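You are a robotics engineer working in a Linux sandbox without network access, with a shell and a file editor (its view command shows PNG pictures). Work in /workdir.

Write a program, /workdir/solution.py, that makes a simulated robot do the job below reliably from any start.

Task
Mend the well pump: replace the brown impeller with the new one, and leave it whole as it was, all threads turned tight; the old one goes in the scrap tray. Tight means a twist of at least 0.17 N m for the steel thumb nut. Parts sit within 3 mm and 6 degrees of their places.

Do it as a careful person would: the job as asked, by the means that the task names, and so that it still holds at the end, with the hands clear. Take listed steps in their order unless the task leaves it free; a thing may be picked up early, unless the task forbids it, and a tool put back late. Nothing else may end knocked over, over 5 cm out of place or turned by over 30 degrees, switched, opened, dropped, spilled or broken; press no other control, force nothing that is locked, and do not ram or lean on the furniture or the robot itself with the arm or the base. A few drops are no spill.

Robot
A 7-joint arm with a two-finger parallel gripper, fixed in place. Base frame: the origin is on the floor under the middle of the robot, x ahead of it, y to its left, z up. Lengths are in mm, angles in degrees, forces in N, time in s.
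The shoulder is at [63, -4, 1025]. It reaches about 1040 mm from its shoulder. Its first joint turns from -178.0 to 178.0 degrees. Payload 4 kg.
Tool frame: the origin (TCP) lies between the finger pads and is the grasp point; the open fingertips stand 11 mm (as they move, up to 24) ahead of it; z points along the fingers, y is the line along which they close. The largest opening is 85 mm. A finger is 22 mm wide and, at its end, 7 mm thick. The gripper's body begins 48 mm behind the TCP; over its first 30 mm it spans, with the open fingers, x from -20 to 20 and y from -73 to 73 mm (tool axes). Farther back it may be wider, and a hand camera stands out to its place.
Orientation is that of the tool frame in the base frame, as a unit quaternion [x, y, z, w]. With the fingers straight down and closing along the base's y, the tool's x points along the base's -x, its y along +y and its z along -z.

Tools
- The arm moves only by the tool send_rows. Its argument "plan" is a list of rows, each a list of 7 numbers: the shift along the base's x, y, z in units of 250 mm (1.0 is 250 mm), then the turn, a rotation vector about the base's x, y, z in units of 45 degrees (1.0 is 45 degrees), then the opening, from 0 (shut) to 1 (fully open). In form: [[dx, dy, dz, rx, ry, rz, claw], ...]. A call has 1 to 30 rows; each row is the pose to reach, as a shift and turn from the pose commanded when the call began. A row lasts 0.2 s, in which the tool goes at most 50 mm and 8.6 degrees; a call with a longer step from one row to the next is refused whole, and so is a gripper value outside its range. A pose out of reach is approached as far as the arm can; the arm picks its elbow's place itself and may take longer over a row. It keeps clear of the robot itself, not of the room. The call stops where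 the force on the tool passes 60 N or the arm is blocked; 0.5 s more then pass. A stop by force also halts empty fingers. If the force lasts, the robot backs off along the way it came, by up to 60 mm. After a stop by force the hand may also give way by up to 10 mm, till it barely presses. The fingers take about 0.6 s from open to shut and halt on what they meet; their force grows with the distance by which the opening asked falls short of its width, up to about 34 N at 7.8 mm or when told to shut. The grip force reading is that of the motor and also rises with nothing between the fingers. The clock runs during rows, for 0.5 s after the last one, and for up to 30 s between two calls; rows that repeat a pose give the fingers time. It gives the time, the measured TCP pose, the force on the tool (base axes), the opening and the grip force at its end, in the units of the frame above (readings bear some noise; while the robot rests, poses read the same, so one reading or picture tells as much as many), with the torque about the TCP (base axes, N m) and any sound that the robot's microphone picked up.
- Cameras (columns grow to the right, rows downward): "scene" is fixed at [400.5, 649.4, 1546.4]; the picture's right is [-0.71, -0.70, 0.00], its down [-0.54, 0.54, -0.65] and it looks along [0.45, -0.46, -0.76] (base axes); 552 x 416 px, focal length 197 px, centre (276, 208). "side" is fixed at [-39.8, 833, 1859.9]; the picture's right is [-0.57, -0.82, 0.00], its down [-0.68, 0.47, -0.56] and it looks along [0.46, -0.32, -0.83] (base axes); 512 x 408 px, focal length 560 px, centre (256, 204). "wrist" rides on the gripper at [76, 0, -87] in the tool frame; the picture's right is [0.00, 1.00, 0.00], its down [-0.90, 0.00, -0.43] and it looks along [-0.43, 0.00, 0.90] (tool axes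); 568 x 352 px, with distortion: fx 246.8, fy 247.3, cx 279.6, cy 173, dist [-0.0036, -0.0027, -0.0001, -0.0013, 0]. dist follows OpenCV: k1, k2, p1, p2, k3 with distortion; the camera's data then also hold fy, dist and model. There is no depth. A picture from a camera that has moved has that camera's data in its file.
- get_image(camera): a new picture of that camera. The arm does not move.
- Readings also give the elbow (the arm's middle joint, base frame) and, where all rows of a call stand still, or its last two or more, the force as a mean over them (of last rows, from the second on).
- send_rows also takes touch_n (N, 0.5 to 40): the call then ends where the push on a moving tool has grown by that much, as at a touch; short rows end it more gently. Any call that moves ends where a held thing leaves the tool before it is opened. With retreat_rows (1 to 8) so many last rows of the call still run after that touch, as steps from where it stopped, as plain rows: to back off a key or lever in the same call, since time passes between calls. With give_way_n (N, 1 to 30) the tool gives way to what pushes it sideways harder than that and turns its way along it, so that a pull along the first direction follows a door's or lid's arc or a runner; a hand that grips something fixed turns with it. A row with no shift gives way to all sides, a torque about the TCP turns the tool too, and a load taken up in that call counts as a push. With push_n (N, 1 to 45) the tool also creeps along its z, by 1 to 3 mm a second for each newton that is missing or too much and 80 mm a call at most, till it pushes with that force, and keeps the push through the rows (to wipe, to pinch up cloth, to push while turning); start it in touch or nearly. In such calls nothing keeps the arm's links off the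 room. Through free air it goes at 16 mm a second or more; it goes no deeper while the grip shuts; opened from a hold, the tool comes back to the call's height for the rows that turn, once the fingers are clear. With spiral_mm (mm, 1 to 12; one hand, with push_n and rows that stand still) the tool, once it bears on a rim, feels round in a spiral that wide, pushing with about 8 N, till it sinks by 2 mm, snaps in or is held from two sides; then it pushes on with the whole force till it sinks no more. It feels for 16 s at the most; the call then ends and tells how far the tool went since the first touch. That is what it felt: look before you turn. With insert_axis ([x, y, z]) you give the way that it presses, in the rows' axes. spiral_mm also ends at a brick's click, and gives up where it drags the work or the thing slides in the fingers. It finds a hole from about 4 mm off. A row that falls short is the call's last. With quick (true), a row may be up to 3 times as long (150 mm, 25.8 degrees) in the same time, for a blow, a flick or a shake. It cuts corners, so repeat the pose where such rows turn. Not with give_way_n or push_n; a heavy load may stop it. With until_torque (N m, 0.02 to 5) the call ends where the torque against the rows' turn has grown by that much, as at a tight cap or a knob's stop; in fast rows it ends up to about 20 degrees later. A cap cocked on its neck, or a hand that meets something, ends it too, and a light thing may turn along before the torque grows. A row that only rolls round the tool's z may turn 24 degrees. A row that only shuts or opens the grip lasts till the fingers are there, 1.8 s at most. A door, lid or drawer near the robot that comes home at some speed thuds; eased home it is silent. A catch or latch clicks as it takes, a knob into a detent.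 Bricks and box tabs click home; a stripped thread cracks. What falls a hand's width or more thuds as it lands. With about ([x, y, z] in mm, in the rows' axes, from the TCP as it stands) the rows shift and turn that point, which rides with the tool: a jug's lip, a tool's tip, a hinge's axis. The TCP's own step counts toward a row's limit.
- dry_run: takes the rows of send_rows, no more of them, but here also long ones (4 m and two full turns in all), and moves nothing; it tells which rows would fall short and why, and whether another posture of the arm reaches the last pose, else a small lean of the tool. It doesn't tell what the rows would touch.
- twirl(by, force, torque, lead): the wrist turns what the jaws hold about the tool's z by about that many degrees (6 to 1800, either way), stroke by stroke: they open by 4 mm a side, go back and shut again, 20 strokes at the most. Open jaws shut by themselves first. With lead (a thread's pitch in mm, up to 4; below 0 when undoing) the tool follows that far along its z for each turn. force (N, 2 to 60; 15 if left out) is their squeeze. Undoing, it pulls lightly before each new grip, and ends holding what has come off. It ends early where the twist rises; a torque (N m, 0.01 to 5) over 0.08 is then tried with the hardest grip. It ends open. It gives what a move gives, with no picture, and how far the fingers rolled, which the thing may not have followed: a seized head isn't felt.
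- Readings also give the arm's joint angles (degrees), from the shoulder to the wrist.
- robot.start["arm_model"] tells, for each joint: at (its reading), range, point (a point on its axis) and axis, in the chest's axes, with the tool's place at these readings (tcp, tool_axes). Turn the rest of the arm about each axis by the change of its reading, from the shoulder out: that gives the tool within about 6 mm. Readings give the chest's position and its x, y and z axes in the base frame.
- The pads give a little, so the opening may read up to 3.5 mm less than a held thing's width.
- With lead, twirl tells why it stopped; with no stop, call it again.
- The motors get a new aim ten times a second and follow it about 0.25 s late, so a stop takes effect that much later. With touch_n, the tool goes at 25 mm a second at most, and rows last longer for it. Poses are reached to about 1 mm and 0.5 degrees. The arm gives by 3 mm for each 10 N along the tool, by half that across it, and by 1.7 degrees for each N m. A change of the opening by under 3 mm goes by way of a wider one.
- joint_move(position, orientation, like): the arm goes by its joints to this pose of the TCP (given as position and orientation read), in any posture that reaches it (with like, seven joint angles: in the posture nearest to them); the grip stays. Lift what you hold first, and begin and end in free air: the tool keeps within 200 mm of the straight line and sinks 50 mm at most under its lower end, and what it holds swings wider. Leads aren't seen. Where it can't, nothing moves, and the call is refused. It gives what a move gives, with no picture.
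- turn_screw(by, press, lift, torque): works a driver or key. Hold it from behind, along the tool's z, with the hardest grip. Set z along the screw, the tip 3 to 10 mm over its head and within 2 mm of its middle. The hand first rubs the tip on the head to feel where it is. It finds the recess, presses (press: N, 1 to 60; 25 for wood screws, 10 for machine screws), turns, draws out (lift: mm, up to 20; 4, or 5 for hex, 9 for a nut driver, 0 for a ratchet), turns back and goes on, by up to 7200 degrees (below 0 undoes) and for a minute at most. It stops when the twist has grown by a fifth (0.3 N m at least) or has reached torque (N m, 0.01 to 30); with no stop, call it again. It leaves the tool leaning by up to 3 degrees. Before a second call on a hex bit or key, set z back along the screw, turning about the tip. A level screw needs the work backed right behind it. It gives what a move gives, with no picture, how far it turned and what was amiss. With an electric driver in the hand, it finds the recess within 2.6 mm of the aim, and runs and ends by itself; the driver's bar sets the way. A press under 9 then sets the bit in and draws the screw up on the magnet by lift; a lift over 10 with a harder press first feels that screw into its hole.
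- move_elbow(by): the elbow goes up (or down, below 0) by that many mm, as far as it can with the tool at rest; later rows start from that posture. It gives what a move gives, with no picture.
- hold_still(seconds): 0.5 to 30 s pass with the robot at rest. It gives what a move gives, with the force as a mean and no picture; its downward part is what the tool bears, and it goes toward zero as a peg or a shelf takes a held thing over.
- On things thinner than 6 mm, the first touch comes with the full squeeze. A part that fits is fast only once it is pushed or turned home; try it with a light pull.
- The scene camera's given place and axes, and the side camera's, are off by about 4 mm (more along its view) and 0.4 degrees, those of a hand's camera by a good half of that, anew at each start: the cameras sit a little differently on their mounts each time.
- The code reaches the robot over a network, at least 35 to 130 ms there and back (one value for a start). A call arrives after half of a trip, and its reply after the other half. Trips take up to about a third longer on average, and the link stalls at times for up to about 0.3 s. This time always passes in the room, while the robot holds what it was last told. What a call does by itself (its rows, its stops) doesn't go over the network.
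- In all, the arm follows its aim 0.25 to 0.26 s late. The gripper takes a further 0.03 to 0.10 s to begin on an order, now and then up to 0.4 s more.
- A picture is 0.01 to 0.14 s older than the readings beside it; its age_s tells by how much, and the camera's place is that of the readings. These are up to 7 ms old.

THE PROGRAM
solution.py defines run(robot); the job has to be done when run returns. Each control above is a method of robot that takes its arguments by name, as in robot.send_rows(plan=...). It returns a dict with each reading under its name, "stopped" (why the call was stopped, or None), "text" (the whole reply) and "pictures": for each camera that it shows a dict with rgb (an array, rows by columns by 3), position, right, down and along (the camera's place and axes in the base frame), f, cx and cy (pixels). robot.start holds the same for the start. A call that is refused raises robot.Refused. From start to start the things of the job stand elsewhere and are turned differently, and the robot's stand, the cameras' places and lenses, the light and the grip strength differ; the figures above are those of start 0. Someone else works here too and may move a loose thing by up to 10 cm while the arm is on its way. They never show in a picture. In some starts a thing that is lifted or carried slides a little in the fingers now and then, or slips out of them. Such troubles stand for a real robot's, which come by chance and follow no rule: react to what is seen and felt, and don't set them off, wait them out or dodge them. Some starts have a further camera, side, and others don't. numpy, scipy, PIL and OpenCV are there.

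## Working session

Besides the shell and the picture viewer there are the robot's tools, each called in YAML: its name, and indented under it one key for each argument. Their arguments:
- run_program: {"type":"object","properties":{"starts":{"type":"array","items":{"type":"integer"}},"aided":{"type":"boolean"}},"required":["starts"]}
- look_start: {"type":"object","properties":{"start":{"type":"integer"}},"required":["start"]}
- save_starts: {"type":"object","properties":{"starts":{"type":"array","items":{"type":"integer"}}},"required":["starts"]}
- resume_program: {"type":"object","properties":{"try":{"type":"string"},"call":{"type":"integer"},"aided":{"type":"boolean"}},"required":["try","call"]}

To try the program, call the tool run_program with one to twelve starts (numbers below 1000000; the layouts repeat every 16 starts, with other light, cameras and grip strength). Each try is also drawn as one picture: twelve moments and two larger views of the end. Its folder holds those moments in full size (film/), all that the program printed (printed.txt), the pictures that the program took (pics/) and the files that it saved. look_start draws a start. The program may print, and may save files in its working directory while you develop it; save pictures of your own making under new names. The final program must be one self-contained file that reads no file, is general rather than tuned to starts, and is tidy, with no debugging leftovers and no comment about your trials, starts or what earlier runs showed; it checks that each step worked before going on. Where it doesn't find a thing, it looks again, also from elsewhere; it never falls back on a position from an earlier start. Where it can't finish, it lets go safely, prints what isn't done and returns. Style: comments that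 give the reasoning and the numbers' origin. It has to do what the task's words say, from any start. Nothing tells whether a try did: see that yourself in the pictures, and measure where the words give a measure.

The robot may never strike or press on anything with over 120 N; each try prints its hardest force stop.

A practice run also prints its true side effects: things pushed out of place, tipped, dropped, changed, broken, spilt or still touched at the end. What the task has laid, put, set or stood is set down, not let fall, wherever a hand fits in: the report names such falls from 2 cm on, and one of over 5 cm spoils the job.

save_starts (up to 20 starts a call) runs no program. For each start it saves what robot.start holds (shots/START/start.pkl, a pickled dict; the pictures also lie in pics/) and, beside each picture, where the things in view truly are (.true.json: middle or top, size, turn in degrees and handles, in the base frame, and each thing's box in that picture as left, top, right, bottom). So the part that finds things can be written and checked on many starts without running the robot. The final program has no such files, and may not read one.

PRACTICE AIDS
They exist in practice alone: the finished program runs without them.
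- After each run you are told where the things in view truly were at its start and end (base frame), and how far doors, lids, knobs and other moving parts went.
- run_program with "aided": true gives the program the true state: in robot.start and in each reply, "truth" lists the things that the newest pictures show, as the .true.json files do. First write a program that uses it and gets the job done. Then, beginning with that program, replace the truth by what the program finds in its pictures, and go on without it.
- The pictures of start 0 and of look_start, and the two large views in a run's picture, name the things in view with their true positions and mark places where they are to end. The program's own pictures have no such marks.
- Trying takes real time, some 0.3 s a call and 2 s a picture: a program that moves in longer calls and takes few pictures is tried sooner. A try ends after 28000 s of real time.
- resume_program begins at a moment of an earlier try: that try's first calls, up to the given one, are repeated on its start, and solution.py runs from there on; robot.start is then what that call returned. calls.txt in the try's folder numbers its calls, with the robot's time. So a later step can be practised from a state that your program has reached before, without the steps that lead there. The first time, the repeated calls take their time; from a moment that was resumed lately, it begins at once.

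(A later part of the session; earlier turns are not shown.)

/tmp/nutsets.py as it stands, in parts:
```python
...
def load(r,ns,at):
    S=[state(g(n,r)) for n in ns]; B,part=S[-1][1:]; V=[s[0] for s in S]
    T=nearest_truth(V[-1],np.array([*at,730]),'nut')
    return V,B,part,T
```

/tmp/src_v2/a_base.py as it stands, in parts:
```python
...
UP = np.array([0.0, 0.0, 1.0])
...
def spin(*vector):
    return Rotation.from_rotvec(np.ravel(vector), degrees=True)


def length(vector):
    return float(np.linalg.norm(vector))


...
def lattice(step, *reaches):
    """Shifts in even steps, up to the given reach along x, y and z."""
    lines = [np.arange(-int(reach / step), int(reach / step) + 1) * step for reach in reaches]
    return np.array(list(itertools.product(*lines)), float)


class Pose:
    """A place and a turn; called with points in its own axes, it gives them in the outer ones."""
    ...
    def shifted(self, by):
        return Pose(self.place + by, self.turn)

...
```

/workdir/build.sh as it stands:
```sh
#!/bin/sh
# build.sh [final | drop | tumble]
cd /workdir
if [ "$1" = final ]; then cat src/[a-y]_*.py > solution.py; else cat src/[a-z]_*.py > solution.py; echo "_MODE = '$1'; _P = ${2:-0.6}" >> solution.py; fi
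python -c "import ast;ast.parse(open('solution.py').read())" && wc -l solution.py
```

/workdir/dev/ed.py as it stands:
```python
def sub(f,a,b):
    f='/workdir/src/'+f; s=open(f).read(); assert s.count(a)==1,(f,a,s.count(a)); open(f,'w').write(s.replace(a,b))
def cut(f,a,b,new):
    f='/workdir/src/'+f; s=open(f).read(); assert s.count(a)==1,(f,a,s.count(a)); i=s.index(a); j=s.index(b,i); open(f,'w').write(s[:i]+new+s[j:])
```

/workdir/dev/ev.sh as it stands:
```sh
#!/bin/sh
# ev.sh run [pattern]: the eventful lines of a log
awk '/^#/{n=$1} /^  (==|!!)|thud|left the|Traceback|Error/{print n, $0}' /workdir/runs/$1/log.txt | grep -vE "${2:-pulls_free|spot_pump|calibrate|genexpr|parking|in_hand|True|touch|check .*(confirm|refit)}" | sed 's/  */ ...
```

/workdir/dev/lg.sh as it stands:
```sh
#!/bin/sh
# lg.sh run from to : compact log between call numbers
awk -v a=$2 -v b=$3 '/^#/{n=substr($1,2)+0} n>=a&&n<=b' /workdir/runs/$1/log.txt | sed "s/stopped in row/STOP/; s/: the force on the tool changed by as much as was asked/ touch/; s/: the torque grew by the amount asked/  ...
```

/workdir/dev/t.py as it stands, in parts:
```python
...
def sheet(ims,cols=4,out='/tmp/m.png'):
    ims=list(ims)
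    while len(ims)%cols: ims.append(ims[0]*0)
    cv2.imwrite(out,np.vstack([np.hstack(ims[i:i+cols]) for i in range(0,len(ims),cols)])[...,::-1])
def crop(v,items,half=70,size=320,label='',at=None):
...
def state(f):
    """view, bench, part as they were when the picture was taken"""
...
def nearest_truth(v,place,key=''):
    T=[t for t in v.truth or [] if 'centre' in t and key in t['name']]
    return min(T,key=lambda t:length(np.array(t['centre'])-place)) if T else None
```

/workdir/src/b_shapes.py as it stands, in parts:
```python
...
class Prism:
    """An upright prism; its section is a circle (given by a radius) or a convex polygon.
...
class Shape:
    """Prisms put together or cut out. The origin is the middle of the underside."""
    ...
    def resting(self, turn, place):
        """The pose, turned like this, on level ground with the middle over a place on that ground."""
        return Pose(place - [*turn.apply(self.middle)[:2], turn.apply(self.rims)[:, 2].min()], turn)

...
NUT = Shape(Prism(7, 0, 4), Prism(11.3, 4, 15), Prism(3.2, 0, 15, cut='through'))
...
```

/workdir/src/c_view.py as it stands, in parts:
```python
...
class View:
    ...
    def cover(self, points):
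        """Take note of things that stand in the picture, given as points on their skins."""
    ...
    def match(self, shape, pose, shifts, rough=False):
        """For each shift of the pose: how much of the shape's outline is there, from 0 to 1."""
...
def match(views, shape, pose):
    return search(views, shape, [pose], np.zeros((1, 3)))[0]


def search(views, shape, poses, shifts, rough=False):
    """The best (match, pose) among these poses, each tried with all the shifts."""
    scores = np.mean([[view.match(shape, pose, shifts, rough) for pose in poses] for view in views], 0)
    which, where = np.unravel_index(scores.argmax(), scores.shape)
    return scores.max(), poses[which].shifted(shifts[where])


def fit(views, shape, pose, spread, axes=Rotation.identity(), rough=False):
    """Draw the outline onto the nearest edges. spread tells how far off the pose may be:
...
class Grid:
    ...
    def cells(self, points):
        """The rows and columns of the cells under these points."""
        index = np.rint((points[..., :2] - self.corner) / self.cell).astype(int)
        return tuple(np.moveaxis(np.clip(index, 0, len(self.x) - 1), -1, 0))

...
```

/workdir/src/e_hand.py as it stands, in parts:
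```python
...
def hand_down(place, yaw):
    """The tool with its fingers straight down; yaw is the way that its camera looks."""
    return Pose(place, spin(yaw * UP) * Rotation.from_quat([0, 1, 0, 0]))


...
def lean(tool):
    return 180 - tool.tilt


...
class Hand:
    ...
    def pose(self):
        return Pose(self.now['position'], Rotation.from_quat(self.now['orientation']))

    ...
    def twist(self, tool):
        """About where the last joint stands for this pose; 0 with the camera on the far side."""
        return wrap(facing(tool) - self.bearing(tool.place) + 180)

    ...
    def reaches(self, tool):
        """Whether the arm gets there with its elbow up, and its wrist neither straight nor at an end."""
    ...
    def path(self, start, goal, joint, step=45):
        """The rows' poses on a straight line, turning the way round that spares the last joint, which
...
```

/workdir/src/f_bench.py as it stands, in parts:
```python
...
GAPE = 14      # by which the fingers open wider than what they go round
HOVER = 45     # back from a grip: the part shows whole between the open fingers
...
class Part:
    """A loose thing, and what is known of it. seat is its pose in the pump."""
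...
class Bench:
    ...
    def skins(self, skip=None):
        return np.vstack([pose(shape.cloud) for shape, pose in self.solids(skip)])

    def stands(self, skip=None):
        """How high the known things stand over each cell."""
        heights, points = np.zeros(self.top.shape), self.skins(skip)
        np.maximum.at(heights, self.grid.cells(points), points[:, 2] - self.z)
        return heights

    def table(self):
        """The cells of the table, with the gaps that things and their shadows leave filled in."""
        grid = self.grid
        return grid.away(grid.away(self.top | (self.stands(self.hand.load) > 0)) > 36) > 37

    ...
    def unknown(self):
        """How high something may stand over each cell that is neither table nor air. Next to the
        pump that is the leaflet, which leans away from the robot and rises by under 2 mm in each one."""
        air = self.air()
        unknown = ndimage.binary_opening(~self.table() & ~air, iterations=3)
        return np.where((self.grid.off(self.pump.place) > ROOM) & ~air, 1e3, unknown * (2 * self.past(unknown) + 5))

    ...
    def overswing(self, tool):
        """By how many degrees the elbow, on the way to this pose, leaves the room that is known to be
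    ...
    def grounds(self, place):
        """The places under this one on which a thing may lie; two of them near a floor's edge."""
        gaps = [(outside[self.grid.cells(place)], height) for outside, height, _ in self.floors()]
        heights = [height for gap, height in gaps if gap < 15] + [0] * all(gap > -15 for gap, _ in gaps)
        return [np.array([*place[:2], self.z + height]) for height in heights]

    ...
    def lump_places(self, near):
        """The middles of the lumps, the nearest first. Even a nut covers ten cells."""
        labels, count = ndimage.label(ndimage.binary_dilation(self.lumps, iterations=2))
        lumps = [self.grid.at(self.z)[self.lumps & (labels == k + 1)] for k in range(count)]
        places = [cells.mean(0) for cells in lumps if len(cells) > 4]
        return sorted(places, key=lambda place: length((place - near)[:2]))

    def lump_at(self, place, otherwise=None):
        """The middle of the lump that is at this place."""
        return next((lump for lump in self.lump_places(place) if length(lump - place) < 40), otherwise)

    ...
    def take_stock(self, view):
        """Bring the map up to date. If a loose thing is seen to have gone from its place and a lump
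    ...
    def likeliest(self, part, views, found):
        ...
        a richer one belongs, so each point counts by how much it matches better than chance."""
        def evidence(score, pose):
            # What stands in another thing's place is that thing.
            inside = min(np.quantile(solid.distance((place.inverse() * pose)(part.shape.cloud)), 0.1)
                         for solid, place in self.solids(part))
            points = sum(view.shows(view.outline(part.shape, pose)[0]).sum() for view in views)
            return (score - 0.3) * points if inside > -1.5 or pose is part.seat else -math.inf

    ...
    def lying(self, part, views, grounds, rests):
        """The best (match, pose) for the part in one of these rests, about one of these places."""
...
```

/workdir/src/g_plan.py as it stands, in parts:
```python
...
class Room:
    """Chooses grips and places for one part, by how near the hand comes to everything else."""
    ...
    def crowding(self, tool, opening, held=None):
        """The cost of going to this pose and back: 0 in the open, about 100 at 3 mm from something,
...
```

```bash
cd /workdir && cat > /tmp/t65.py <<'E'
exec(open('/workdir/dev/t.py').read())
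fs=sorted(glob.glob('runs/025_start2013/*.pkl'))
ims=[]
for f in fs[-8:-1]:
    v,B,part=state(f)
    k=int(f.split('/')[-1][:3])
    t=nearest_truth(v,np.array([529,346,732]),'nut'); print(k,v.tool.place, t and {a:t[a] for a in t if a in('centre','tilt','yaw','turn','axes')})
    at=np.array([529,346,732.]) if k<51 else np.array([402,689,731.])
    P=NUT.resting(spin(-146.3*UP)*spin(0,90,0),np.array([534,351,720.2])) if k<51 else NUT.resting(spin(-135*UP)*spin(0,90,0),np.array([402,689,720.2]))
    ims.append(crop(v,[],half=40,size=300,label=str(k),at=at))
v=state(fs[-8])[0]; 
ims.append(cv2.resize(v.raw,(300,300)))
sheet(ims,4)
E
python /tmp/t65.py; grep -n "pump leaflet" -r runs/025_start2013/printed.txt | head -2; python - <<'E'
import pickle,glob
for f in sorted(glob.glob('/workdir/runs/025_start2013/*.pkl')):
    r=pickle.load(open(f,'rb'))
    T=[t for t in r.get('truth') or [] if 'leaflet' in t['name']]
    if T: print(f.split('/')[-1][:22],T[0].get('centre'),end=' | ')
E
```

```text
47 [ 567.1  324.3 1039.9] {'centre': [529.0, 346.0, 732.0], 'yaw': -49.0, 'tilt': 90}
48 [538.6 319.8 795.3] {'centre': [529.0, 346.0, 732.0], 'yaw': -49.0, 'tilt': 90}
49 [558.2 368.1 854.2] {'centre': [529.0, 346.0, 732.0], 'yaw': -49.0, 'tilt': 90}
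50 [503.2 359.7 821.3] {'centre': [529.0, 346.0, 732.0], 'yaw': -49.0, 'tilt': 90}
51 [378.8 644.5 936. ] {'centre': [529.0, 346.0, 732.0], 'yaw': -49.0, 'tilt': 90}
52 [388.6 645.9 938.9] {'centre': [529.0, 346.0, 732.0], 'yaw': -49.0, 'tilt': 90}
53 [390.2 641.9 936.3] {'centre': [529.0, 346.0, 732.0], 'yaw': -49.0, 'tilt': 90}
000_find_pump_.pkl [418.0, 764.0, 853.0] | 002_survey_.pkl [418.0, 764.0, 853.0] | 003_survey_.pkl [418.0, 764.0, 853.0] | 004_survey_.pkl [418.0, 764.0, 853.0] | 005_survey_.pkl [418.0, 764.0, 853.0] | 006_touch_height_.pkl [418.0, 764.0, 853.0] | 007_take_nut.pkl [418.0, 764.0, 853.0] | 008_check_hold_nut.pkl [418.0, 764.0, 853.0] | 009_take_nut.pkl [418.0, 764.0, 853.0] | 010_check_hold_nut.pkl [418.0, 764.0, 853.0] | 011_take_head.pkl [418.0, 764.0, 853.0] | 012_vantages_head.pkl [411.0, 789.0, 853.0] | 013_close_views_head.p [411.0, 789.0, 853.0] | 014_close_views_head.p [411.0, 789.0, 853.0] | 015_close_views_head.p [411.0, 789.0, 853.0] | 016_confirm_head.pkl [411.0, 789.0, 853.0] | 017_confirm_head.pkl [411.0, 789.0, 853.0] | 018_check_hold_head.pk [411.0, 789.0, 853.0] | 019_confirm_head.pkl [411.0, 789.0, 853.0] | 020_confirm_head.pkl [411.0, 789.0, 853.0] | 021_check_hold_head.pk [411.0, 789.0, 853.0] | 022_take_sleeve.pkl [411.0, 789.0, 853.0] | 023_check_hold_sleeve. [411.0, 789.0, 853.0] | 024_take_diffuser.pkl [411.0, 789.0, 853.0] | 025_check_hold_diffuse [411.0, 789.0, 853.0] | 026_take_impeller.pkl [411.0, 789.0, 853.0] | 027_check_hold_impelle [411.0, 789.0, 853.0] | 028_confirm_impeller.p [411.0, 789.0, 853.0] | 029_confirm_newimpelle [411.0, 789.0, 853.0] | 030_confirm_newimpelle [411.0, 789.0, 853.0] | 031_check_hold_newimpe [411.0, 789.0, 853.0] | 032_refit_newimpeller. [411.0, 789.0, 853.0] | 033_confirm_diffuser.p [411.0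, 789.0, 853.0] | 034_confirm_diffuser.p [411.0, 789.0, 853.0] | 035_check_hold_diffuse [411.0, 789.0, 853.0] | 036_refit_diffuser.pkl [411.0, 789.0, 853.0] | 037_confirm_sleeve.pkl [411.0, 789.0, 853.0] | 038_confirm_sleeve.pkl [411.0, 789.0, 853.0] | 039_check_hold_sleeve. [411.0, 789.0, 853.0] | 040_refit_sleeve.pkl [411.0, 789.0, 853.0] | 041_confirm_head.pkl [411.0, 789.0, 853.0] | 042_confirm_head.pkl [411.0, 789.0, 853.0] | 043_check_hold_head.pk [411.0, 789.0, 853.0] | 044_refit_head.pkl [411.0, 789.0, 853.0] | 046_confirm_nut.pkl [411.0, 789.0, 853.0] | 049_close_views_nut.pk [411.0, 789.0, 853.0] | 050_close_views_nut.pk [411.0, 789.0, 853.0] | 051_close_views_nut.pk [411.0, 789.0, 853.0] | 052_close_views_nut.pk [411.0, 789.0, 853.0] | 053_close_views_nut.pk [411.0, 789.0, 853.0] | 054_confirm_nut.pkl [411.0, 789.0, 853.0] | 
```

View /tmp/m.png

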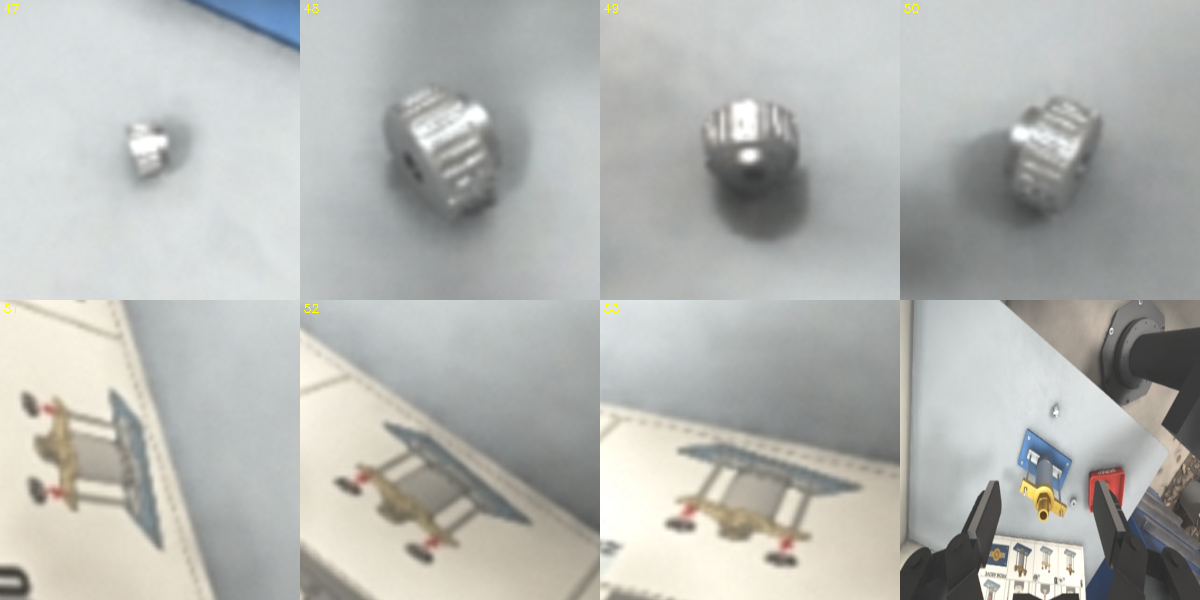

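```bash
cd /workdir && dev/lg.sh 025_start2004 192 202 150 | cut -c1-150; cat > /tmp/t66.py <<'E'
exec(open('/workdir/dev/t.py').read())
fs=sorted(glob.glob('runs/025_start2013/*.pkl'))
ims=[]
for f in (fs[11],fs[47],fs[51],fs[54]):
    v,B,part=state(f)
    im=np.zeros(B.top.shape+(3,),np.uint8); im[B.table()]=(60,60,60); im[B.top]=(140,140,140); im[B.stands()>0]=(0,0,255); im[B.lumps]=(255,0,0); im[(B.unknown()>0)&(B.unknown()<900)]+=np.uint8([0,70,0])
    im[B.grid.cells(np.array([402,689,0.]))]=(255,255,0)
    ims.append(cv2.resize(im[40:200,40:200],None,fx=2.4,fy=2.4,interpolation=cv2.INTER_NEAREST)); print([p.round() for p in B.lump_places(np.array([547,358,720.]))])
sheet(ims,4)
E
python /tmp/t66.py
```

```text
#192 fetch>take>grip>fingers t415 [443.9,427.5,882.6] y-75.2 l0.4 F [0.2,0.3,-0.1] Tz -0.04 op 60.6
#193 fetch>take>grip>creep t417 [441.9,428.9,847.8] y-75.2 l0.4 F [-0.5,-1.0,0.0] Tz -0.03 op 60.6 tn8
#194 fetch>take>grip>creep t418 [441.2,428.1,841.4] y-74.7 l0.3 F [-1.0,1.3,-0.7] Tz 0.0 op 60.6 tn8
#195 fetch>take>grip>creep t419 [441.4,428.2,838.5] y-74.7 l0.3 F [-0.5,-0.7,0.9] Tz 0.0 op 60.6 tn8
#196 fetch>take>grip>fingers t420 [441.2,427.9,838.5] y-75.2 l0.3 F [1.1,0.2,-0.7] Tz 0.0 op 46.0
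  == grip (diffuser) -> True
  == parking (diffuser) -> P([394.3  319.37 746.51] yaw 118.7 tilt 179.8)
#197 park>travel>rise t422 [441.6,428.5,910.3] y-75.2 l0.3 F [0.5,0.4,-0.8] Tz -0.04 op 46.0
#198 park>travel t424 [393.7,319.0,909.6] y-61.3 l0.1 F [0.4,0.3,-0.1] Tz -0.01 op 34.8
    | heard: thud
#199 park>travel>fly>move>send t426 [393.7,318.9,909.7] y-61.3 l0.1 F [0.9,0.5,0.0] Tz 0.01 op 0.0 {'seconds': 1}
    | heard: thud
#200 seek>sightings>vantages>travel t427 [373.8,355.1,1039.2] y-57.0 l0.1 F [-0.6,0.4,0.0] Tz 0.03 op 85.1
#201 PIC 022_vantages_diffuser.pkl
#202 seek>sightings>close_views>travel t430 [359.1,195.7,902.5] y-31.1 l0.1 F [-0.5,-0.2,-0.7] Tz 0.0 op 85.1
[]
[]
[array([530., 347., 720.]), array([420., 668., 720.])]
[array([525., 351., 720.]), array([309., 266., 720.])]
```

View /tmp/m.png

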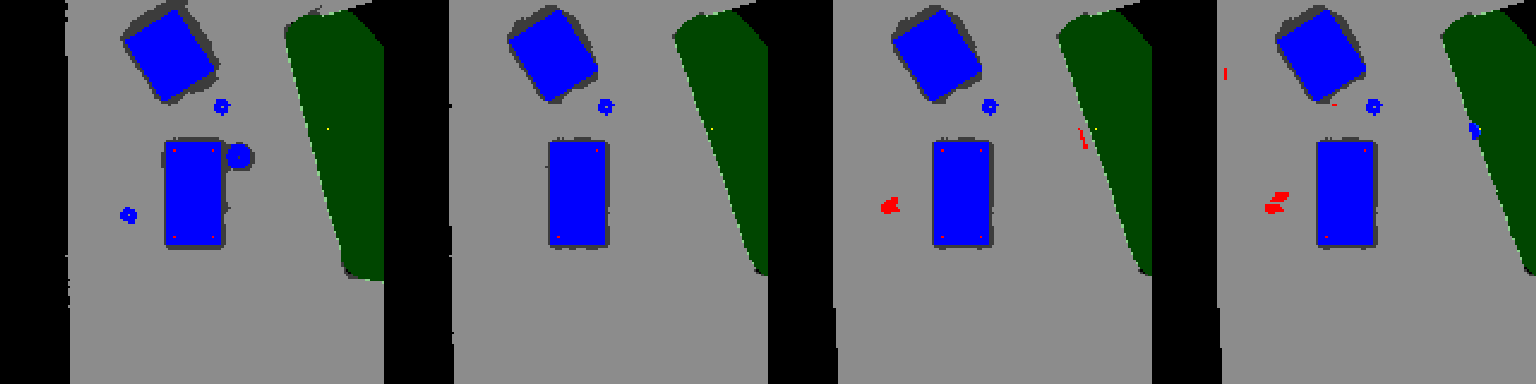

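```bash
cd /workdir && cat > /tmp/e15.py <<'E'
exec(open('/workdir/dev/ed.py').read())
sub('f_bench.py','''        def evidence(score, pose):
            # What stands in another thing's place is that thing.
''','''        def evidence(score, pose):
            # What stands in another thing's place is that thing; off the table it is a drawing in the leaflet.
            if not self.table()[self.grid.cells(pose(part.shape.middle))]:
                return -math.inf
''')
E
python /tmp/e15.py; cat > /tmp/t67.py <<'E'
exec(open('/workdir/dev/t.py').read())
fs=sorted(glob.glob('runs/025_start2013/*.pkl'))
for ks,spot in (((48,49,50),[530,347,720.]),((51,52,53),[420,668,720.])):
    S=[state(fs[k]) for k in ks]; views=[s[0] for s in S]; _,B,part=S[-1]
    B.take_stock(views[-1]); views[-1].cover(B.skins(part)); spot=np.array(spot)
    t=time.time(); print(B.lump_at(spot))
    for r in Part.RESTS[NUT]:
        s,p=B.lying(part,views,B.grounds(B.lump_at(spot,spot)),[r]); print(r,round(s,2),p and (p(NUT.middle),round(p.tilt),round(p.yaw),[round(match([v],NUT,p),2) for v in views]))
    print(time.time()-t)
E
python /tmp/t67.py
```

```text
[530.09 346.85 720.1 ]
(0, 0) 0.0 None
(42, 0) 0.0 None
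(90, 0) 0.4 (array([528.37, 346.13, 731.4 ]), 90, -146, [np.float64(0.31), np.float64(0.3), np.float64(0.29)])
(180, 0) 0.0 None
1.38602876663208
None
(0, 0) 0.0 None
(42, 0) 0.0 None
(90, 0) 0.0 None
(180, 0) 0.0 None
1.342857837677002
```

```bash
cd /workdir && cat > /tmp/t68.py <<'E'
exec(open('/workdir/dev/t.py').read())
fs=sorted(glob.glob('runs/025_start2013/*.pkl'))
S=[state(fs[k]) for k in (48,49,50)]; views=[s[0] for s in S]; _,B,part=S[-1]
s,p=B.lying(part,views,B.grounds(np.array([530,347,720.])),[(90,0)])
ims=[crop(v,[(NUT,p)],half=30,size=360) for v in views]
for v in views:
    g=np.sqrt(v.slopes[...,0]+v.slopes[...,2]); v.raw=np.repeat(np.clip(g*2500,0,255).astype(np.uint8)[...,None],3,2); ims.append(crop(v,[(NUT,p)],half=30,size=360))
sheet(ims,3)
E
python /tmp/t68.py
```

```text
(no output)
```

View /tmp/m.png

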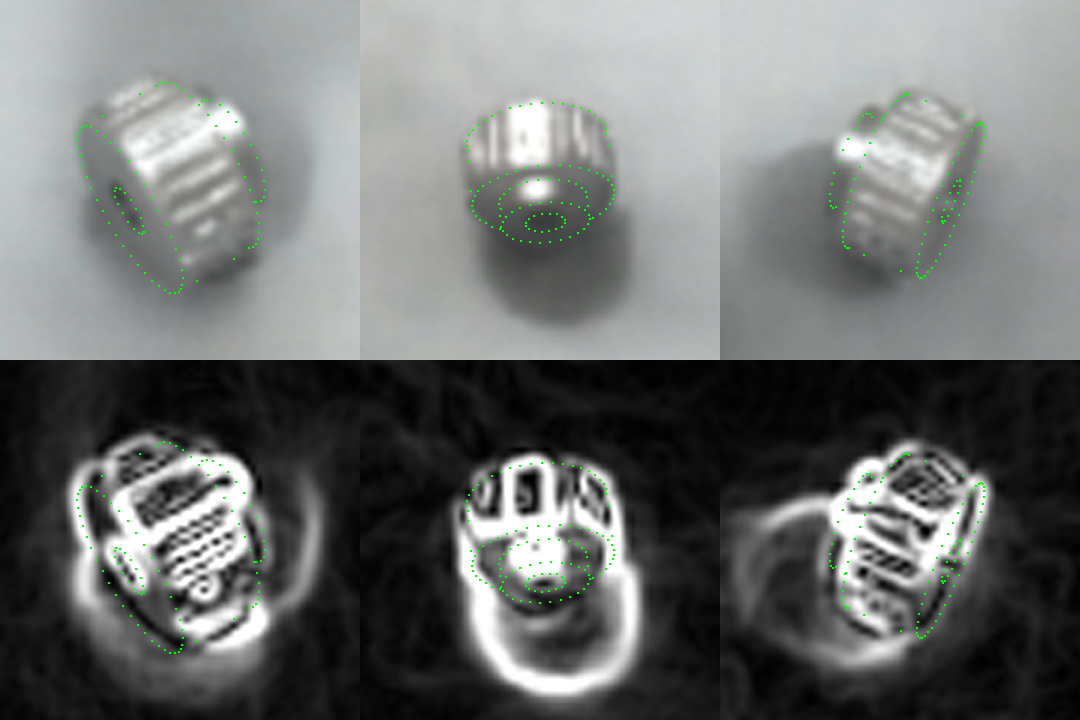

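```bash
cd /workdir && cat > /tmp/t69.py <<'E'
exec(open('/workdir/dev/t.py').read())
import re,os
cases=[]
for lg in sorted(glob.glob('runs/0[12]*/log.txt')):
    d=os.path.dirname(lg); pics=[]
    if int(d[5:8])<18: continue
    for l in open(lg):
        m=re.match(r'#\d+ PIC (\S+)',l)
        if m: pics.append(d+'/'+m[1])
        m=re.search(r'== lying \(nut\) -> \(([\d.]+), P\(\[([^\]]*)\] yaw (\S+) tilt ([\d.]+)',l)
        if m and all('close_views' in p for p in pics[-3:]): cases.append((pics[-3:],float(m[1]),np.array(m[2].split(),float),float(m[3]),float(m[4])))
variants={(r,h,hr):Shape(Prism(hr,0,h),Prism(r,h,15),Prism(3.2,0,15,cut='through')) for r,h,hr in ((11.3,4,7),(11.7,4,7),(12,4,7),(11.7,3,7),(11.7,5,7),(11.7,4,6),(11.7,4,8))}
print(list(variants))
res={}
for pics,s,place,yaw,tilt in cases:
    S=[state(p) for p in pics]; views=[x[0] for x in S]; B=S[-1][1]
    t=nearest_truth(views[-1],place,'nut')
    if not t or length(np.array(t['centre'])-place)>14: continue
    turn=spin(yaw*UP)*spin(0,tilt,0); mid=Pose(place,turn)(NUT.middle); row=[]
    for sh in variants.values():
        g=np.array([*mid[:2],B.z if mid[2]<B.z+14 else mid[2]-7.5])
        poses=[sh.resting(spin((yaw+dy)*UP)*spin(0,tilt,0),g) for dy in ((-10,-5,0,5,10) if 5<tilt<175 else (0,))]
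        _,p=search(views,sh,poses,lattice(0.5,2,2,0)); p=fit(views,sh,p,[1,1,0,0,0,3*(5<tilt<175)]); row.append(match(views,sh,p))
    res.setdefault(round(tilt,-1),[]).append(row)
for k,v in res.items(): print(k,len(v),np.mean(v,0),np.min(v,0))
E
python /tmp/t69.py
```

```text
[(11.3, 4, 7), (11.7, 4, 7), (12, 4, 7), (11.7, 3, 7), (11.7, 5, 7), (11.7, 4, 6), (11.7, 4, 8)]
0.0 27 [0.63 0.62 0.6  0.62 0.62 0.62 0.62] [0.33 0.33 0.32 0.33 0.32 0.33 0.33]
90.0 13 [0.31 0.33 0.32 0.31 0.32 0.33 0.33] [0.1  0.1  0.1  0.11 0.1  0.1  0.1 ]
180.0 3 [0.58 0.58 0.58 0.57 0.58 0.53 0.61] [0.56 0.58 0.58 0.57 0.57 0.52 0.6 ]
```

```bash
cd /workdir && ./build.sh drop 0.22
```

```text
1979 solution.py
```

run_program:
  starts: [3000,3001,3002,3003,3004,3005,3006,3007,3008,3009]
  aided: true

```text
start 3000: the program ran to its end; ended at 1116 s after 638 calls; force stops 0; side effects: none; picture: runs/026_start3000/film.png
truly, at the start (base frame, mm): impeller middle [399.0, 433.0, 729.0], turned 165.0 degrees; steel sleeve middle [477.0, 463.0, 803.0], turned -45.0 degrees; brass pump head middle [477.0, 463.0, 859.0], turned -45.0 degrees; steel thumb nut middle [441.0, 500.0, 860.0], turned -45.0 degrees; steel thumb nut middle [514.0, 426.0, 860.0], turned -45.0 degrees; scrap tray top [319.0, 555.0, 724.0], turned 56.0 degrees
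truly, at the end (base frame, mm): impeller middle [477.0, 463.0, 822.0], turned 72.0 degrees; steel sleeve middle [478.0, 463.0, 803.0], turned 27.0 degrees; brass pump head middle [478.0, 463.0, 859.0], turned -45.0 degrees; steel thumb nut middle [441.0, 500.0, 860.0], turned 18.0 degrees; steel thumb nut middle [514.0, 426.0, 860.0], turned -52.0 degrees; brown impeller middle [320.0, 554.0, 733.0], turned -10.0 degrees; scrap tray top [319.0, 555.0, 724.0], turned 56.0 degrees; scrap tray middle [319.0, 555.0, 734.0], turned 56.0 degrees; pump leaflet middle [714.0, 670.0, 853.0], turned -57.0 degrees
The head is neither in the fingers nor in its place; looking for it.
The sleeve is neither in the fingers nor in its place; looking for it.
The nuts bear a twist of 0.40 and 0.37 N m.
The pump is mended.

start 3001: the program ran to its end; ended at 1470 s after 763 calls; force stops 0; side effects: none; picture: runs/026_start3001/film.png
truly, at the start (base frame, mm): impeller middle [365.0, 474.0, 729.0], turned -96.0 degrees; steel sleeve middle [477.0, 534.0, 803.0], turned -45.0 degrees; brass pump head middle [477.0, 534.0, 859.0], turned -45.0 degrees; steel thumb nut middle [441.0, 571.0, 860.0], turned -45.0 degrees; steel thumb nut middle [514.0, 497.0, 860.0], turned -45.0 degrees; scrap tray top [273.0, 642.0, 724.0], turned -173.0 degrees
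truly, at the end (base frame, mm): impeller middle [477.0, 534.0, 822.0], turned -103.0 degrees; steel sleeve middle [477.0, 534.0, 803.0], turned -45.0 degrees; brass pump head middle [478.0, 534.0, 859.0], turned -45.0 degrees; steel thumb nut middle [441.0, 571.0, 860.0], turned -130.0 degrees; steel thumb nut middle [514.0, 497.0, 860.0], turned 97.0 degrees; brown impeller middle [274.0, 644.0, 733.0], turned -33.0 degrees; scrap tray top [273.0, 642.0, 724.0], turned -173.0 degrees; scrap tray middle [273.0, 642.0, 734.0], turned -173.0 degrees
The diffuser is neither in the fingers nor in its place; looking for it.
The nut is neither in the fingers nor in its place; looking for it.
The nut is neither in the fingers nor in its place; looking for it.
The nut is neither in the fingers nor in its place; looking for it.
The nuts bear a twist of 0.33 and 0.36 N m.
The pump is mended.

start 3002: the program ran to its end; ended at 1208 s after 649 calls; force stops 0; side effects: none; picture: runs/026_start3002/film.png
truly, at the start (base frame, mm): impeller middle [342.0, 435.0, 729.0], turned 63.0 degrees; steel sleeve middle [442.0, 498.0, 803.0], turned -45.0 degrees; brass pump head middle [442.0, 498.0, 859.0], turned -45.0 degrees; steel thumb nut middle [405.0, 535.0, 860.0], turned -45.0 degrees; steel thumb nut middle [479.0, 462.0, 860.0], turned -45.0 degrees; scrap tray top [214.0, 678.0, 724.0], turned -59.0 degrees
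truly, at the end (base frame, mm): impeller middle [442.0, 498.0, 822.0], turned -44.0 degrees; steel sleeve middle [442.0, 499.0, 803.0], turned -45.0 degrees; brass pump head middle [442.0, 498.0, 859.0], turned -45.0 degrees; steel thumb nut middle [405.0, 535.0, 860.0], turned -169.0 degrees; steel thumb nut middle [479.0, 462.0, 860.0], turned -55.0 degrees; brown impeller middle [216.0, 675.0, 733.0], turned -88.0 degrees; scrap tray top [214.0, 678.0, 724.0], turned -59.0 degrees; scrap tray middle [214.0, 678.0, 734.0], turned -59.0 degrees; pump leaflet middle [552.0, 769.0, 853.0], turned -54.0 degrees
The nut is neither in the fingers nor in its place; looking for it.
The new impeller is neither in the fingers nor in its place; looking for it.
The nuts bear a twist of 0.36 and 0.38 N m.
The pump is mended.

start 3003: the program ran to its end; ended at 1906 s after 888 calls; force stops 0; side effects: none; picture: runs/026_start3003/film.png
truly, at the start (base frame, mm): impeller middle [214.0, 637.0, 729.0], turned -17.0 degrees; steel sleeve middle [477.0, 534.0, 803.0], turned -45.0 degrees; brass pump head middle [477.0, 534.0, 859.0], turned -45.0 degrees; steel thumb nut middle [441.0, 571.0, 860.0], turned -45.0 degrees; steel thumb nut middle [514.0, 497.0, 860.0], turned -45.0 degrees; scrap tray top [341.0, 693.0, 724.0], turned -33.0 degrees
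truly, at the end (base frame, mm): black diffuser middle [478.0, 533.0, 785.0], turned -45.0 degrees; impeller middle [477.0, 534.0, 804.0], turned -45.0 degrees; black diffuser middle [478.0, 533.0, 803.0], turned -45.0 degrees; impeller middle [214.0, 637.0, 729.0], turned -17.0 degrees; black diffuser middle [334.0, 556.0, 729.0], turned -6.0 degrees; steel sleeve middle [430.0, 440.0, 759.0], turned -55.0 degrees; brass pump head middle [608.0, 366.0, 747.0], turned -72.0 degrees; steel thumb nut middle [370.0, 510.0, 727.0], turned 163.0 degrees; steel thumb nut middle [548.0, 402.0, 727.0], turned 152.0 degrees; brown impeller middle [262.0, 558.0, 738.0], turned 85.0 degrees; scrap tray top [341.0, 693.0, 724.0], turned -33.0 degrees; scrap tray middle [341.0, 693.0, 734.0], turned -33.0 degrees; pump leaflet middle [599.0, 774.0, 853.0], turned -26.0 degrees
The nut is neither in the fingers nor in its place; looking for it.
The nut is neither in the fingers nor in its place; looking for it.
The nut is neither in the fingers nor in its place; looking for it.
The nut is neither in the fingers nor in its place; looking for it.
The impeller is neither in the fingers nor in its place; looking for it.
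Stopped: the impeller could not be picked up.
Not done: scrap the brown impeller, fit the new impeller, close the pump, tighten the nuts, check the scrap tray.

start 3004: the program ran to its end; ended at 1115 s after 628 calls; force stops 0; side effects: none; picture: runs/026_start3004/film.png
truly, at the start (base frame, mm): impeller middle [689.0, -9.0, 729.0], turned 98.0 degrees; steel sleeve middle [615.0, -60.0, 803.0], turned -90.0 degrees; brass pump head middle [615.0, -60.0, 859.0], turned -90.0 degrees; steel thumb nut middle [615.0, -8.0, 860.0], turned -90.0 degrees; steel thumb nut middle [615.0, -112.0, 860.0], turned -90.0 degrees; scrap tray top [529.0, 160.0, 724.0], turned -38.0 degrees
truly, at the end (base frame, mm): impeller middle [615.0, -60.0, 822.0], turned 91.0 degrees; steel sleeve middle [615.0, -60.0, 803.0], turned -93.0 degrees; brass pump head middle [616.0, -60.0, 859.0], turned -90.0 degrees; steel thumb nut middle [615.0, -8.0, 860.0], turned -102.0 degrees; steel thumb nut middle [615.0, -112.0, 860.0], turned 114.0 degrees; brown impeller middle [530.0, 162.0, 733.0], turned 4.0 degrees; scrap tray top [529.0, 160.0, 724.0], turned -38.0 degrees; scrap tray middle [529.0, 160.0, 734.0], turned -38.0 degrees
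The new impeller is neither in the fingers nor in its place; looking for it.
The nuts bear a twist of 0.36 and 0.42 N m.
The pump is mended.

start 3005: the program ran to its end; ended at 397 s after 159 calls; force stops 0; side effects: none; picture: runs/026_start3005/film.png
truly, at the start (base frame, mm): impeller middle [448.0, 540.0, 729.0], turned 75.0 degrees; steel sleeve middle [510.0, 465.0, 803.0], turned 0.0 degrees; brass pump head middle [510.0, 465.0, 859.0], turned 0.0 degrees; steel thumb nut middle [458.0, 465.0, 860.0], turned 0.0 degrees; steel thumb nut middle [562.0, 465.0, 860.0], turned 0.0 degrees; scrap tray top [281.0, 427.0, 724.0], turned 33.0 degrees; scrap tray middle [281.0, 427.0, 734.0], turned 33.0 degrees
truly, at the end (base frame, mm): impeller middle [448.0, 540.0, 729.0], turned 75.0 degrees; black diffuser middle [510.0, 466.0, 821.0], turned 0.0 degrees; steel sleeve middle [510.0, 466.0, 803.0], turned 0.0 degrees; brass pump head middle [459.0, 383.0, 743.0], turned -6.0 degrees; steel thumb nut middle [377.0, 478.0, 727.0], turned -123.0 degrees; steel thumb nut middle [354.0, 550.0, 727.0], turned -118.0 degrees; brown impeller middle [510.0, 465.0, 822.0], turned 0.0 degrees; scrap tray top [281.0, 427.0, 724.0], turned 33.0 degrees; scrap tray middle [281.0, 427.0, 734.0], turned 33.0 degrees; pump leaflet middle [418.0, 764.0, 853.0], turned 14.0 degrees
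The head is neither in the fingers nor in its place; looking for it.
Stopped: the hand has no room to pick the head up.
Not done: scrap the brown impeller, fit the new impeller, close the pump, tighten the nuts, check the scrap tray.

start 3006: the program ran to its end; ended at 2186 s after 1064 calls; force stops 0; side effects: none; picture: runs/026_start3006/film.png
truly, at the start (base frame, mm): impeller middle [378.0, 398.0, 729.0], turned 162.0 degrees; steel sleeve middle [442.0, 428.0, 803.0], turned -45.0 degrees; brass pump head middle [442.0, 428.0, 859.0], turned -45.0 degrees; steel thumb nut middle [405.0, 464.0, 860.0], turned -45.0 degrees; steel thumb nut middle [479.0, 391.0, 860.0], turned -45.0 degrees; scrap tray top [261.0, 593.0, 724.0], turned -15.0 degrees
truly, at the end (base frame, mm): impeller middle [442.0, 427.0, 822.0], turned 75.0 degrees; steel sleeve middle [442.0, 427.0, 803.0], turned -63.0 degrees; brass pump head middle [441.0, 428.0, 859.0], turned 135.0 degrees; steel thumb nut middle [405.0, 464.0, 860.0], turned -178.0 degrees; steel thumb nut middle [479.0, 391.0, 860.0], turned -130.0 degrees; brown impeller middle [262.0, 591.0, 733.0], turned -33.0 degrees; scrap tray top [261.0, 593.0, 724.0], turned -15.0 degrees; scrap tray middle [261.0, 593.0, 734.0], turned -15.0 degrees
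The nut is neither in the fingers nor in its place; looking for it.
The head is neither in the fingers nor in its place; looking for it.
The sleeve is neither in the fingers nor in its place; looking for it.
The head is neither in the fingers nor in its place; looking for it.
The nut is neither in the fingers nor in its place; looking for it.
The nuts bear a twist of 0.37 and -0.03 N m.
The pump is mended.

start 3007: the program ran to its end; ended at 486 s after 206 calls; force stops 0; side effects: none; picture: runs/026_start3007/film.png
truly, at the start (base frame, mm): impeller middle [667.0, 315.0, 729.0], turned -18.0 degrees; steel sleeve middle [548.0, 180.0, 803.0], turned -45.0 degrees; brass pump head middle [548.0, 180.0, 859.0], turned -45.0 degrees; steel thumb nut middle [511.0, 217.0, 860.0], turned -45.0 degrees; steel thumb nut middle [585.0, 143.0, 860.0], turned -45.0 degrees; scrap tray top [403.0, 179.0, 724.0], turned -145.0 degrees; scrap tray middle [403.0, 179.0, 734.0], turned -145.0 degrees
truly, at the end (base frame, mm): black diffuser middle [549.0, 180.0, 785.0], turned -45.0 degrees; impeller middle [548.0, 180.0, 804.0], turned -45.0 degrees; black diffuser middle [549.0, 180.0, 803.0], turned -45.0 degrees; impeller middle [667.0, 315.0, 729.0], turned -18.0 degrees; black diffuser middle [489.0, 96.0, 729.0], turned -122.0 degrees; steel sleeve middle [705.0, 157.0, 759.0], turned 118.0 degrees; brass pump head middle [632.0, 49.0, 747.0], turned 140.0 degrees; steel thumb nut middle [657.0, 204.0, 727.0], turned 49.0 degrees; steel thumb nut middle [680.0, 96.0, 727.0], turned 113.0 degrees; brown impeller middle [414.0, 188.0, 733.0], turned 43.0 degrees; scrap tray top [403.0, 179.0, 724.0], turned -145.0 degrees; scrap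 tray middle [403.0, 179.0, 734.0], turned -145.0 degrees; pump leaflet middle [737.0, 480.0, 853.0], turned -41.0 degrees
Stopped: the hand has no room to pick the new impeller up.
Not done: fit the new impeller, close the pump, tighten the nuts, check the scrap tray.

start 3008: the program ran to its end; ended at 1075 s after 604 calls; force stops 0; side effects: none; picture: runs/026_start3008/film.png
truly, at the start (base frame, mm): impeller middle [438.0, 350.0, 729.0], turned -15.0 degrees; steel sleeve middle [548.0, 463.0, 803.0], turned -45.0 degrees; brass pump head middle [548.0, 463.0, 859.0], turned -45.0 degrees; steel thumb nut middle [511.0, 500.0, 860.0], turned -45.0 degrees; steel thumb nut middle [585.0, 426.0, 860.0], turned -45.0 degrees; scrap tray top [427.0, 569.0, 724.0], turned -20.0 degrees
truly, at the end (base frame, mm): impeller middle [548.0, 463.0, 822.0], turned -174.0 degrees; steel sleeve middle [549.0, 463.0, 803.0], turned -46.0 degrees; brass pump head middle [548.0, 463.0, 859.0], turned -45.0 degrees; steel thumb nut middle [511.0, 500.0, 860.0], turned 17.0 degrees; steel thumb nut middle [585.0, 426.0, 860.0], turned 133.0 degrees; brown impeller middle [428.0, 572.0, 733.0], turned 12.0 degrees; scrap tray top [427.0, 569.0, 724.0], turned -20.0 degrees; scrap tray middle [427.0, 569.0, 734.0], turned -20.0 degrees; pump leaflet middle [809.0, 608.0, 853.0], turned -60.0 degrees
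The new impeller is neither in the fingers nor in its place; looking for it.
The nuts bear a twist of 0.34 and 0.40 N m.
The pump is mended.

start 3009: the program ran to its end; ended at 693 s after 326 calls; force stops 0; side effects: none; picture: runs/026_start3009/film.png
truly, at the start (base frame, mm): impeller middle [471.0, 368.0, 729.0], turned 75.0 degrees; steel sleeve middle [513.0, 498.0, 803.0], turned -45.0 degrees; brass pump head middle [513.0, 498.0, 859.0], turned -45.0 degrees; steel thumb nut middle [476.0, 535.0, 860.0], turned -45.0 degrees; steel thumb nut middle [550.0, 462.0, 860.0], turned -45.0 degrees; scrap tray top [297.0, 550.0, 724.0], turned 112.0 degrees
truly, at the end (base frame, mm): black diffuser middle [513.0, 498.0, 785.0], turned -43.0 degrees; impeller middle [513.0, 498.0, 804.0], turned -46.0 degrees; black diffuser middle [513.0, 498.0, 803.0], turned -43.0 degrees; impeller middle [544.0, 552.0, 735.0], turned 34.0 degrees; black diffuser middle [417.0, 594.0, 729.0], turned -82.0 degrees; steel sleeve middle [620.0, 282.0, 759.0], turned -73.0 degrees; brass pump head middle [633.0, 402.0, 747.0], turned -100.0 degrees; steel thumb nut middle [586.0, 354.0, 727.0], turned 155.0 degrees; steel thumb nut middle [418.0, 449.0, 727.0], turned -170.0 degrees; brown impeller middle [300.0, 550.0, 733.0], turned 22.0 degrees; scrap tray top [297.0, 550.0, 724.0], turned 112.0 degrees; pump leaflet middle [598.0, 655.0, 853.0], turned -40.0 degrees
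The sleeve is neither in the fingers nor in its place; looking for it.
The diffuser is neither in the fingers nor in its place; looking for it.
The new impeller is neither in the fingers nor in its place; looking for it.
Stopped: the new impeller is not to be seen.
Not done: fit the new impeller, close the pump, tighten the nuts, check the scrap tray.
```

```bash
cd /workdir; echo 3007; dev/ev.sh 026_start3007 | tail -5; ls runs/026_start3007/*.pkl | tail -2; echo 3006; grep -n "== tighten" runs/026_start3006/log.txt; grep "tighten>" runs/026_start3006/log.txt | tail -20 | sed 's/tighten_all>//; s/F \[[^]]*\]//' | cut -c1-110
```

```text
3007
#204 !! any_grip (new impeller) Failed('the hand has no room to pick the new impeller up')
runs/026_start3007/019_confirm_impeller.pkl
runs/026_start3007/020_confirm_newimpeller.pkl
3006
1243:  == tighten (nut) -> (150, 0.35)  
1260:  == tighten (nut) -> (5, 0.37)  
1282:  == tighten (nut) -> (5, -0.03)  
#1041 tighten>come_down_on>creep>move t2161 [476.8, 390.6, 900.3] y12.7 l0.3  Tz -0.01 op 31.4 {'touch_n': 8} 
#1042 tighten>come_down_on>creep>move t2163 [480.3, 391.2, 884.0] y12.7 l0.2  Tz -0.02 op 31.4 {'touch_n': 8} 
#1043 tighten>regrip>fingers t2163 [480.4, 391.2, 884.3] y12.7 l0.1  Tz -0.01 op 31.4  
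#1044 tighten>regrip t2164 [479.6, 390.9, 880.6] y13.3 l0.1  Tz -0.01 op 31.4  
#1045 tighten>regrip>fingers t2165 [479.5, 391.0, 880.4] y13.3 l0.1  Tz 0.06 op 23.2  
#1046 tighten>roll t2166 [478.9, 391.1, 880.6] y8.9 l0.2  Tz 0.32 op 23.6  
#1047 tighten>roll t2167 [478.6, 391.0, 880.5] y4.0 l0.3  Tz 0.32 op 23.6  
#1048 tighten>roll t2168 [478.0, 390.9, 880.5] y-1.0 l0.3  Tz 0.32 op 23.6  
#1049 tighten>roll t2169 [477.9, 391.0, 880.5] y-6.3 l0.3  Tz 0.21 op 24.0  
#1050 tighten>roll t2170 [478.6, 390.9, 880.6] y-11.2 l0.5  Tz 0.18 op 24.0  
#1051 tighten>roll t2171 [478.6, 391.0, 880.6] y-16.4 l0.3  Tz 0.12 op 23.7  
#1052 tighten>roll t2172 [478.6, 391.1, 880.6] y-21.4 l0.1  Tz 0.12 op 23.1  
#1053 tighten>roll t2173 [478.7, 391.1, 880.6] y-26.3 l0.2  Tz 0.3 op 23.1  
#1054 tighten>roll t2174 [479.0, 390.9, 880.6] y-31.2 l0.1  Tz 0.32 op 23.6  
#1055 tighten>roll t2175 [478.8, 391.1, 880.6] y-36.1 l0.2  Tz 0.25 op 24.0  
#1056 tighten>roll t2176 [477.8, 391.7, 880.3] y-41.5 l0.1  Tz 0.14 op 24.0  
#1057 tighten>roll t2177 [478.7, 391.0, 880.3] y-46.7 l0.2  Tz 0.15 op 23.6  
#1058 tighten>roll t2179 [479.3, 390.5, 880.2] y-52.0 l0.2  Tz -0.03 op 23.6  
#1059 tighten>let_go>fingers t2180 [478.3, 391.6, 880.5] y-52.0 l0.2  Tz -0.03 op 37.2  
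#1060 tighten>let_go>move t2181 [477.1, 390.7, 924.5] y-52.0 l0.2  Tz -0.01 op 37.2  
```

```bash
cd /workdir && cat > /tmp/t70.py <<'E'
exec(open('/workdir/dev/t.py').read())
v,B,part=state('runs/026_start3007/020_confirm_newimpeller.pkl'); H=B.hand
B.take_stock(v); R=Room(B,part); print(part.pose.place,part.pose.yaw,H.now['joint angles'],H.now['elbow'],H.twist(H.aim),H.aim.place,lean(H.aim))
for yaw in part.pose.yaw+90+np.arange(0,360,30):
    tool=hand_down(part.pose([0,0,part.hold]),yaw); hover=tool*Pose(-HOVER*UP)
    print(round(yaw),round(H.twist(tool)),H.reaches(tool),H.reaches(hover.shifted(80*UP)),round(B.overswing(hover),1),round(R.crowding(tool,part.width+GAPE),1))
im=np.zeros(B.top.shape+(3,),np.uint8); im[B.table()]=(60,60,60); im[B.top]=(140,140,140); im[B.stands()>0]=(0,0,255); im[B.lumps]=(255,0,0); im[(B.unknown()>0)&(B.unknown()<900)]+=np.uint8([0,70,0])
sheet([cv2.resize(im,(352,352),interpolation=cv2.INTER_NEAREST),v.raw],2)
E
python /tmp/t70.py
```

```text
[666.6  315.15 720.1 ] 0.0 [175.2, -67.7, 95.7, 70.2, 67.0, 92.2, 7.8] [447.6, -22.8, 1192.6] 45.303222787508645 [577.8 267.  900.2] 0.32409680516829553
90 -117 True True inf inf
120 -87 True True inf inf
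150 -57 True True inf inf
180 -27 True True inf inf
210 3 True True inf inf
240 33 True True inf inf
270 63 True True inf inf
300 93 True True inf inf
330 123 True True inf inf
360 153 False False inf inf
390 -177 False False inf inf
420 -147 True True inf inf
```

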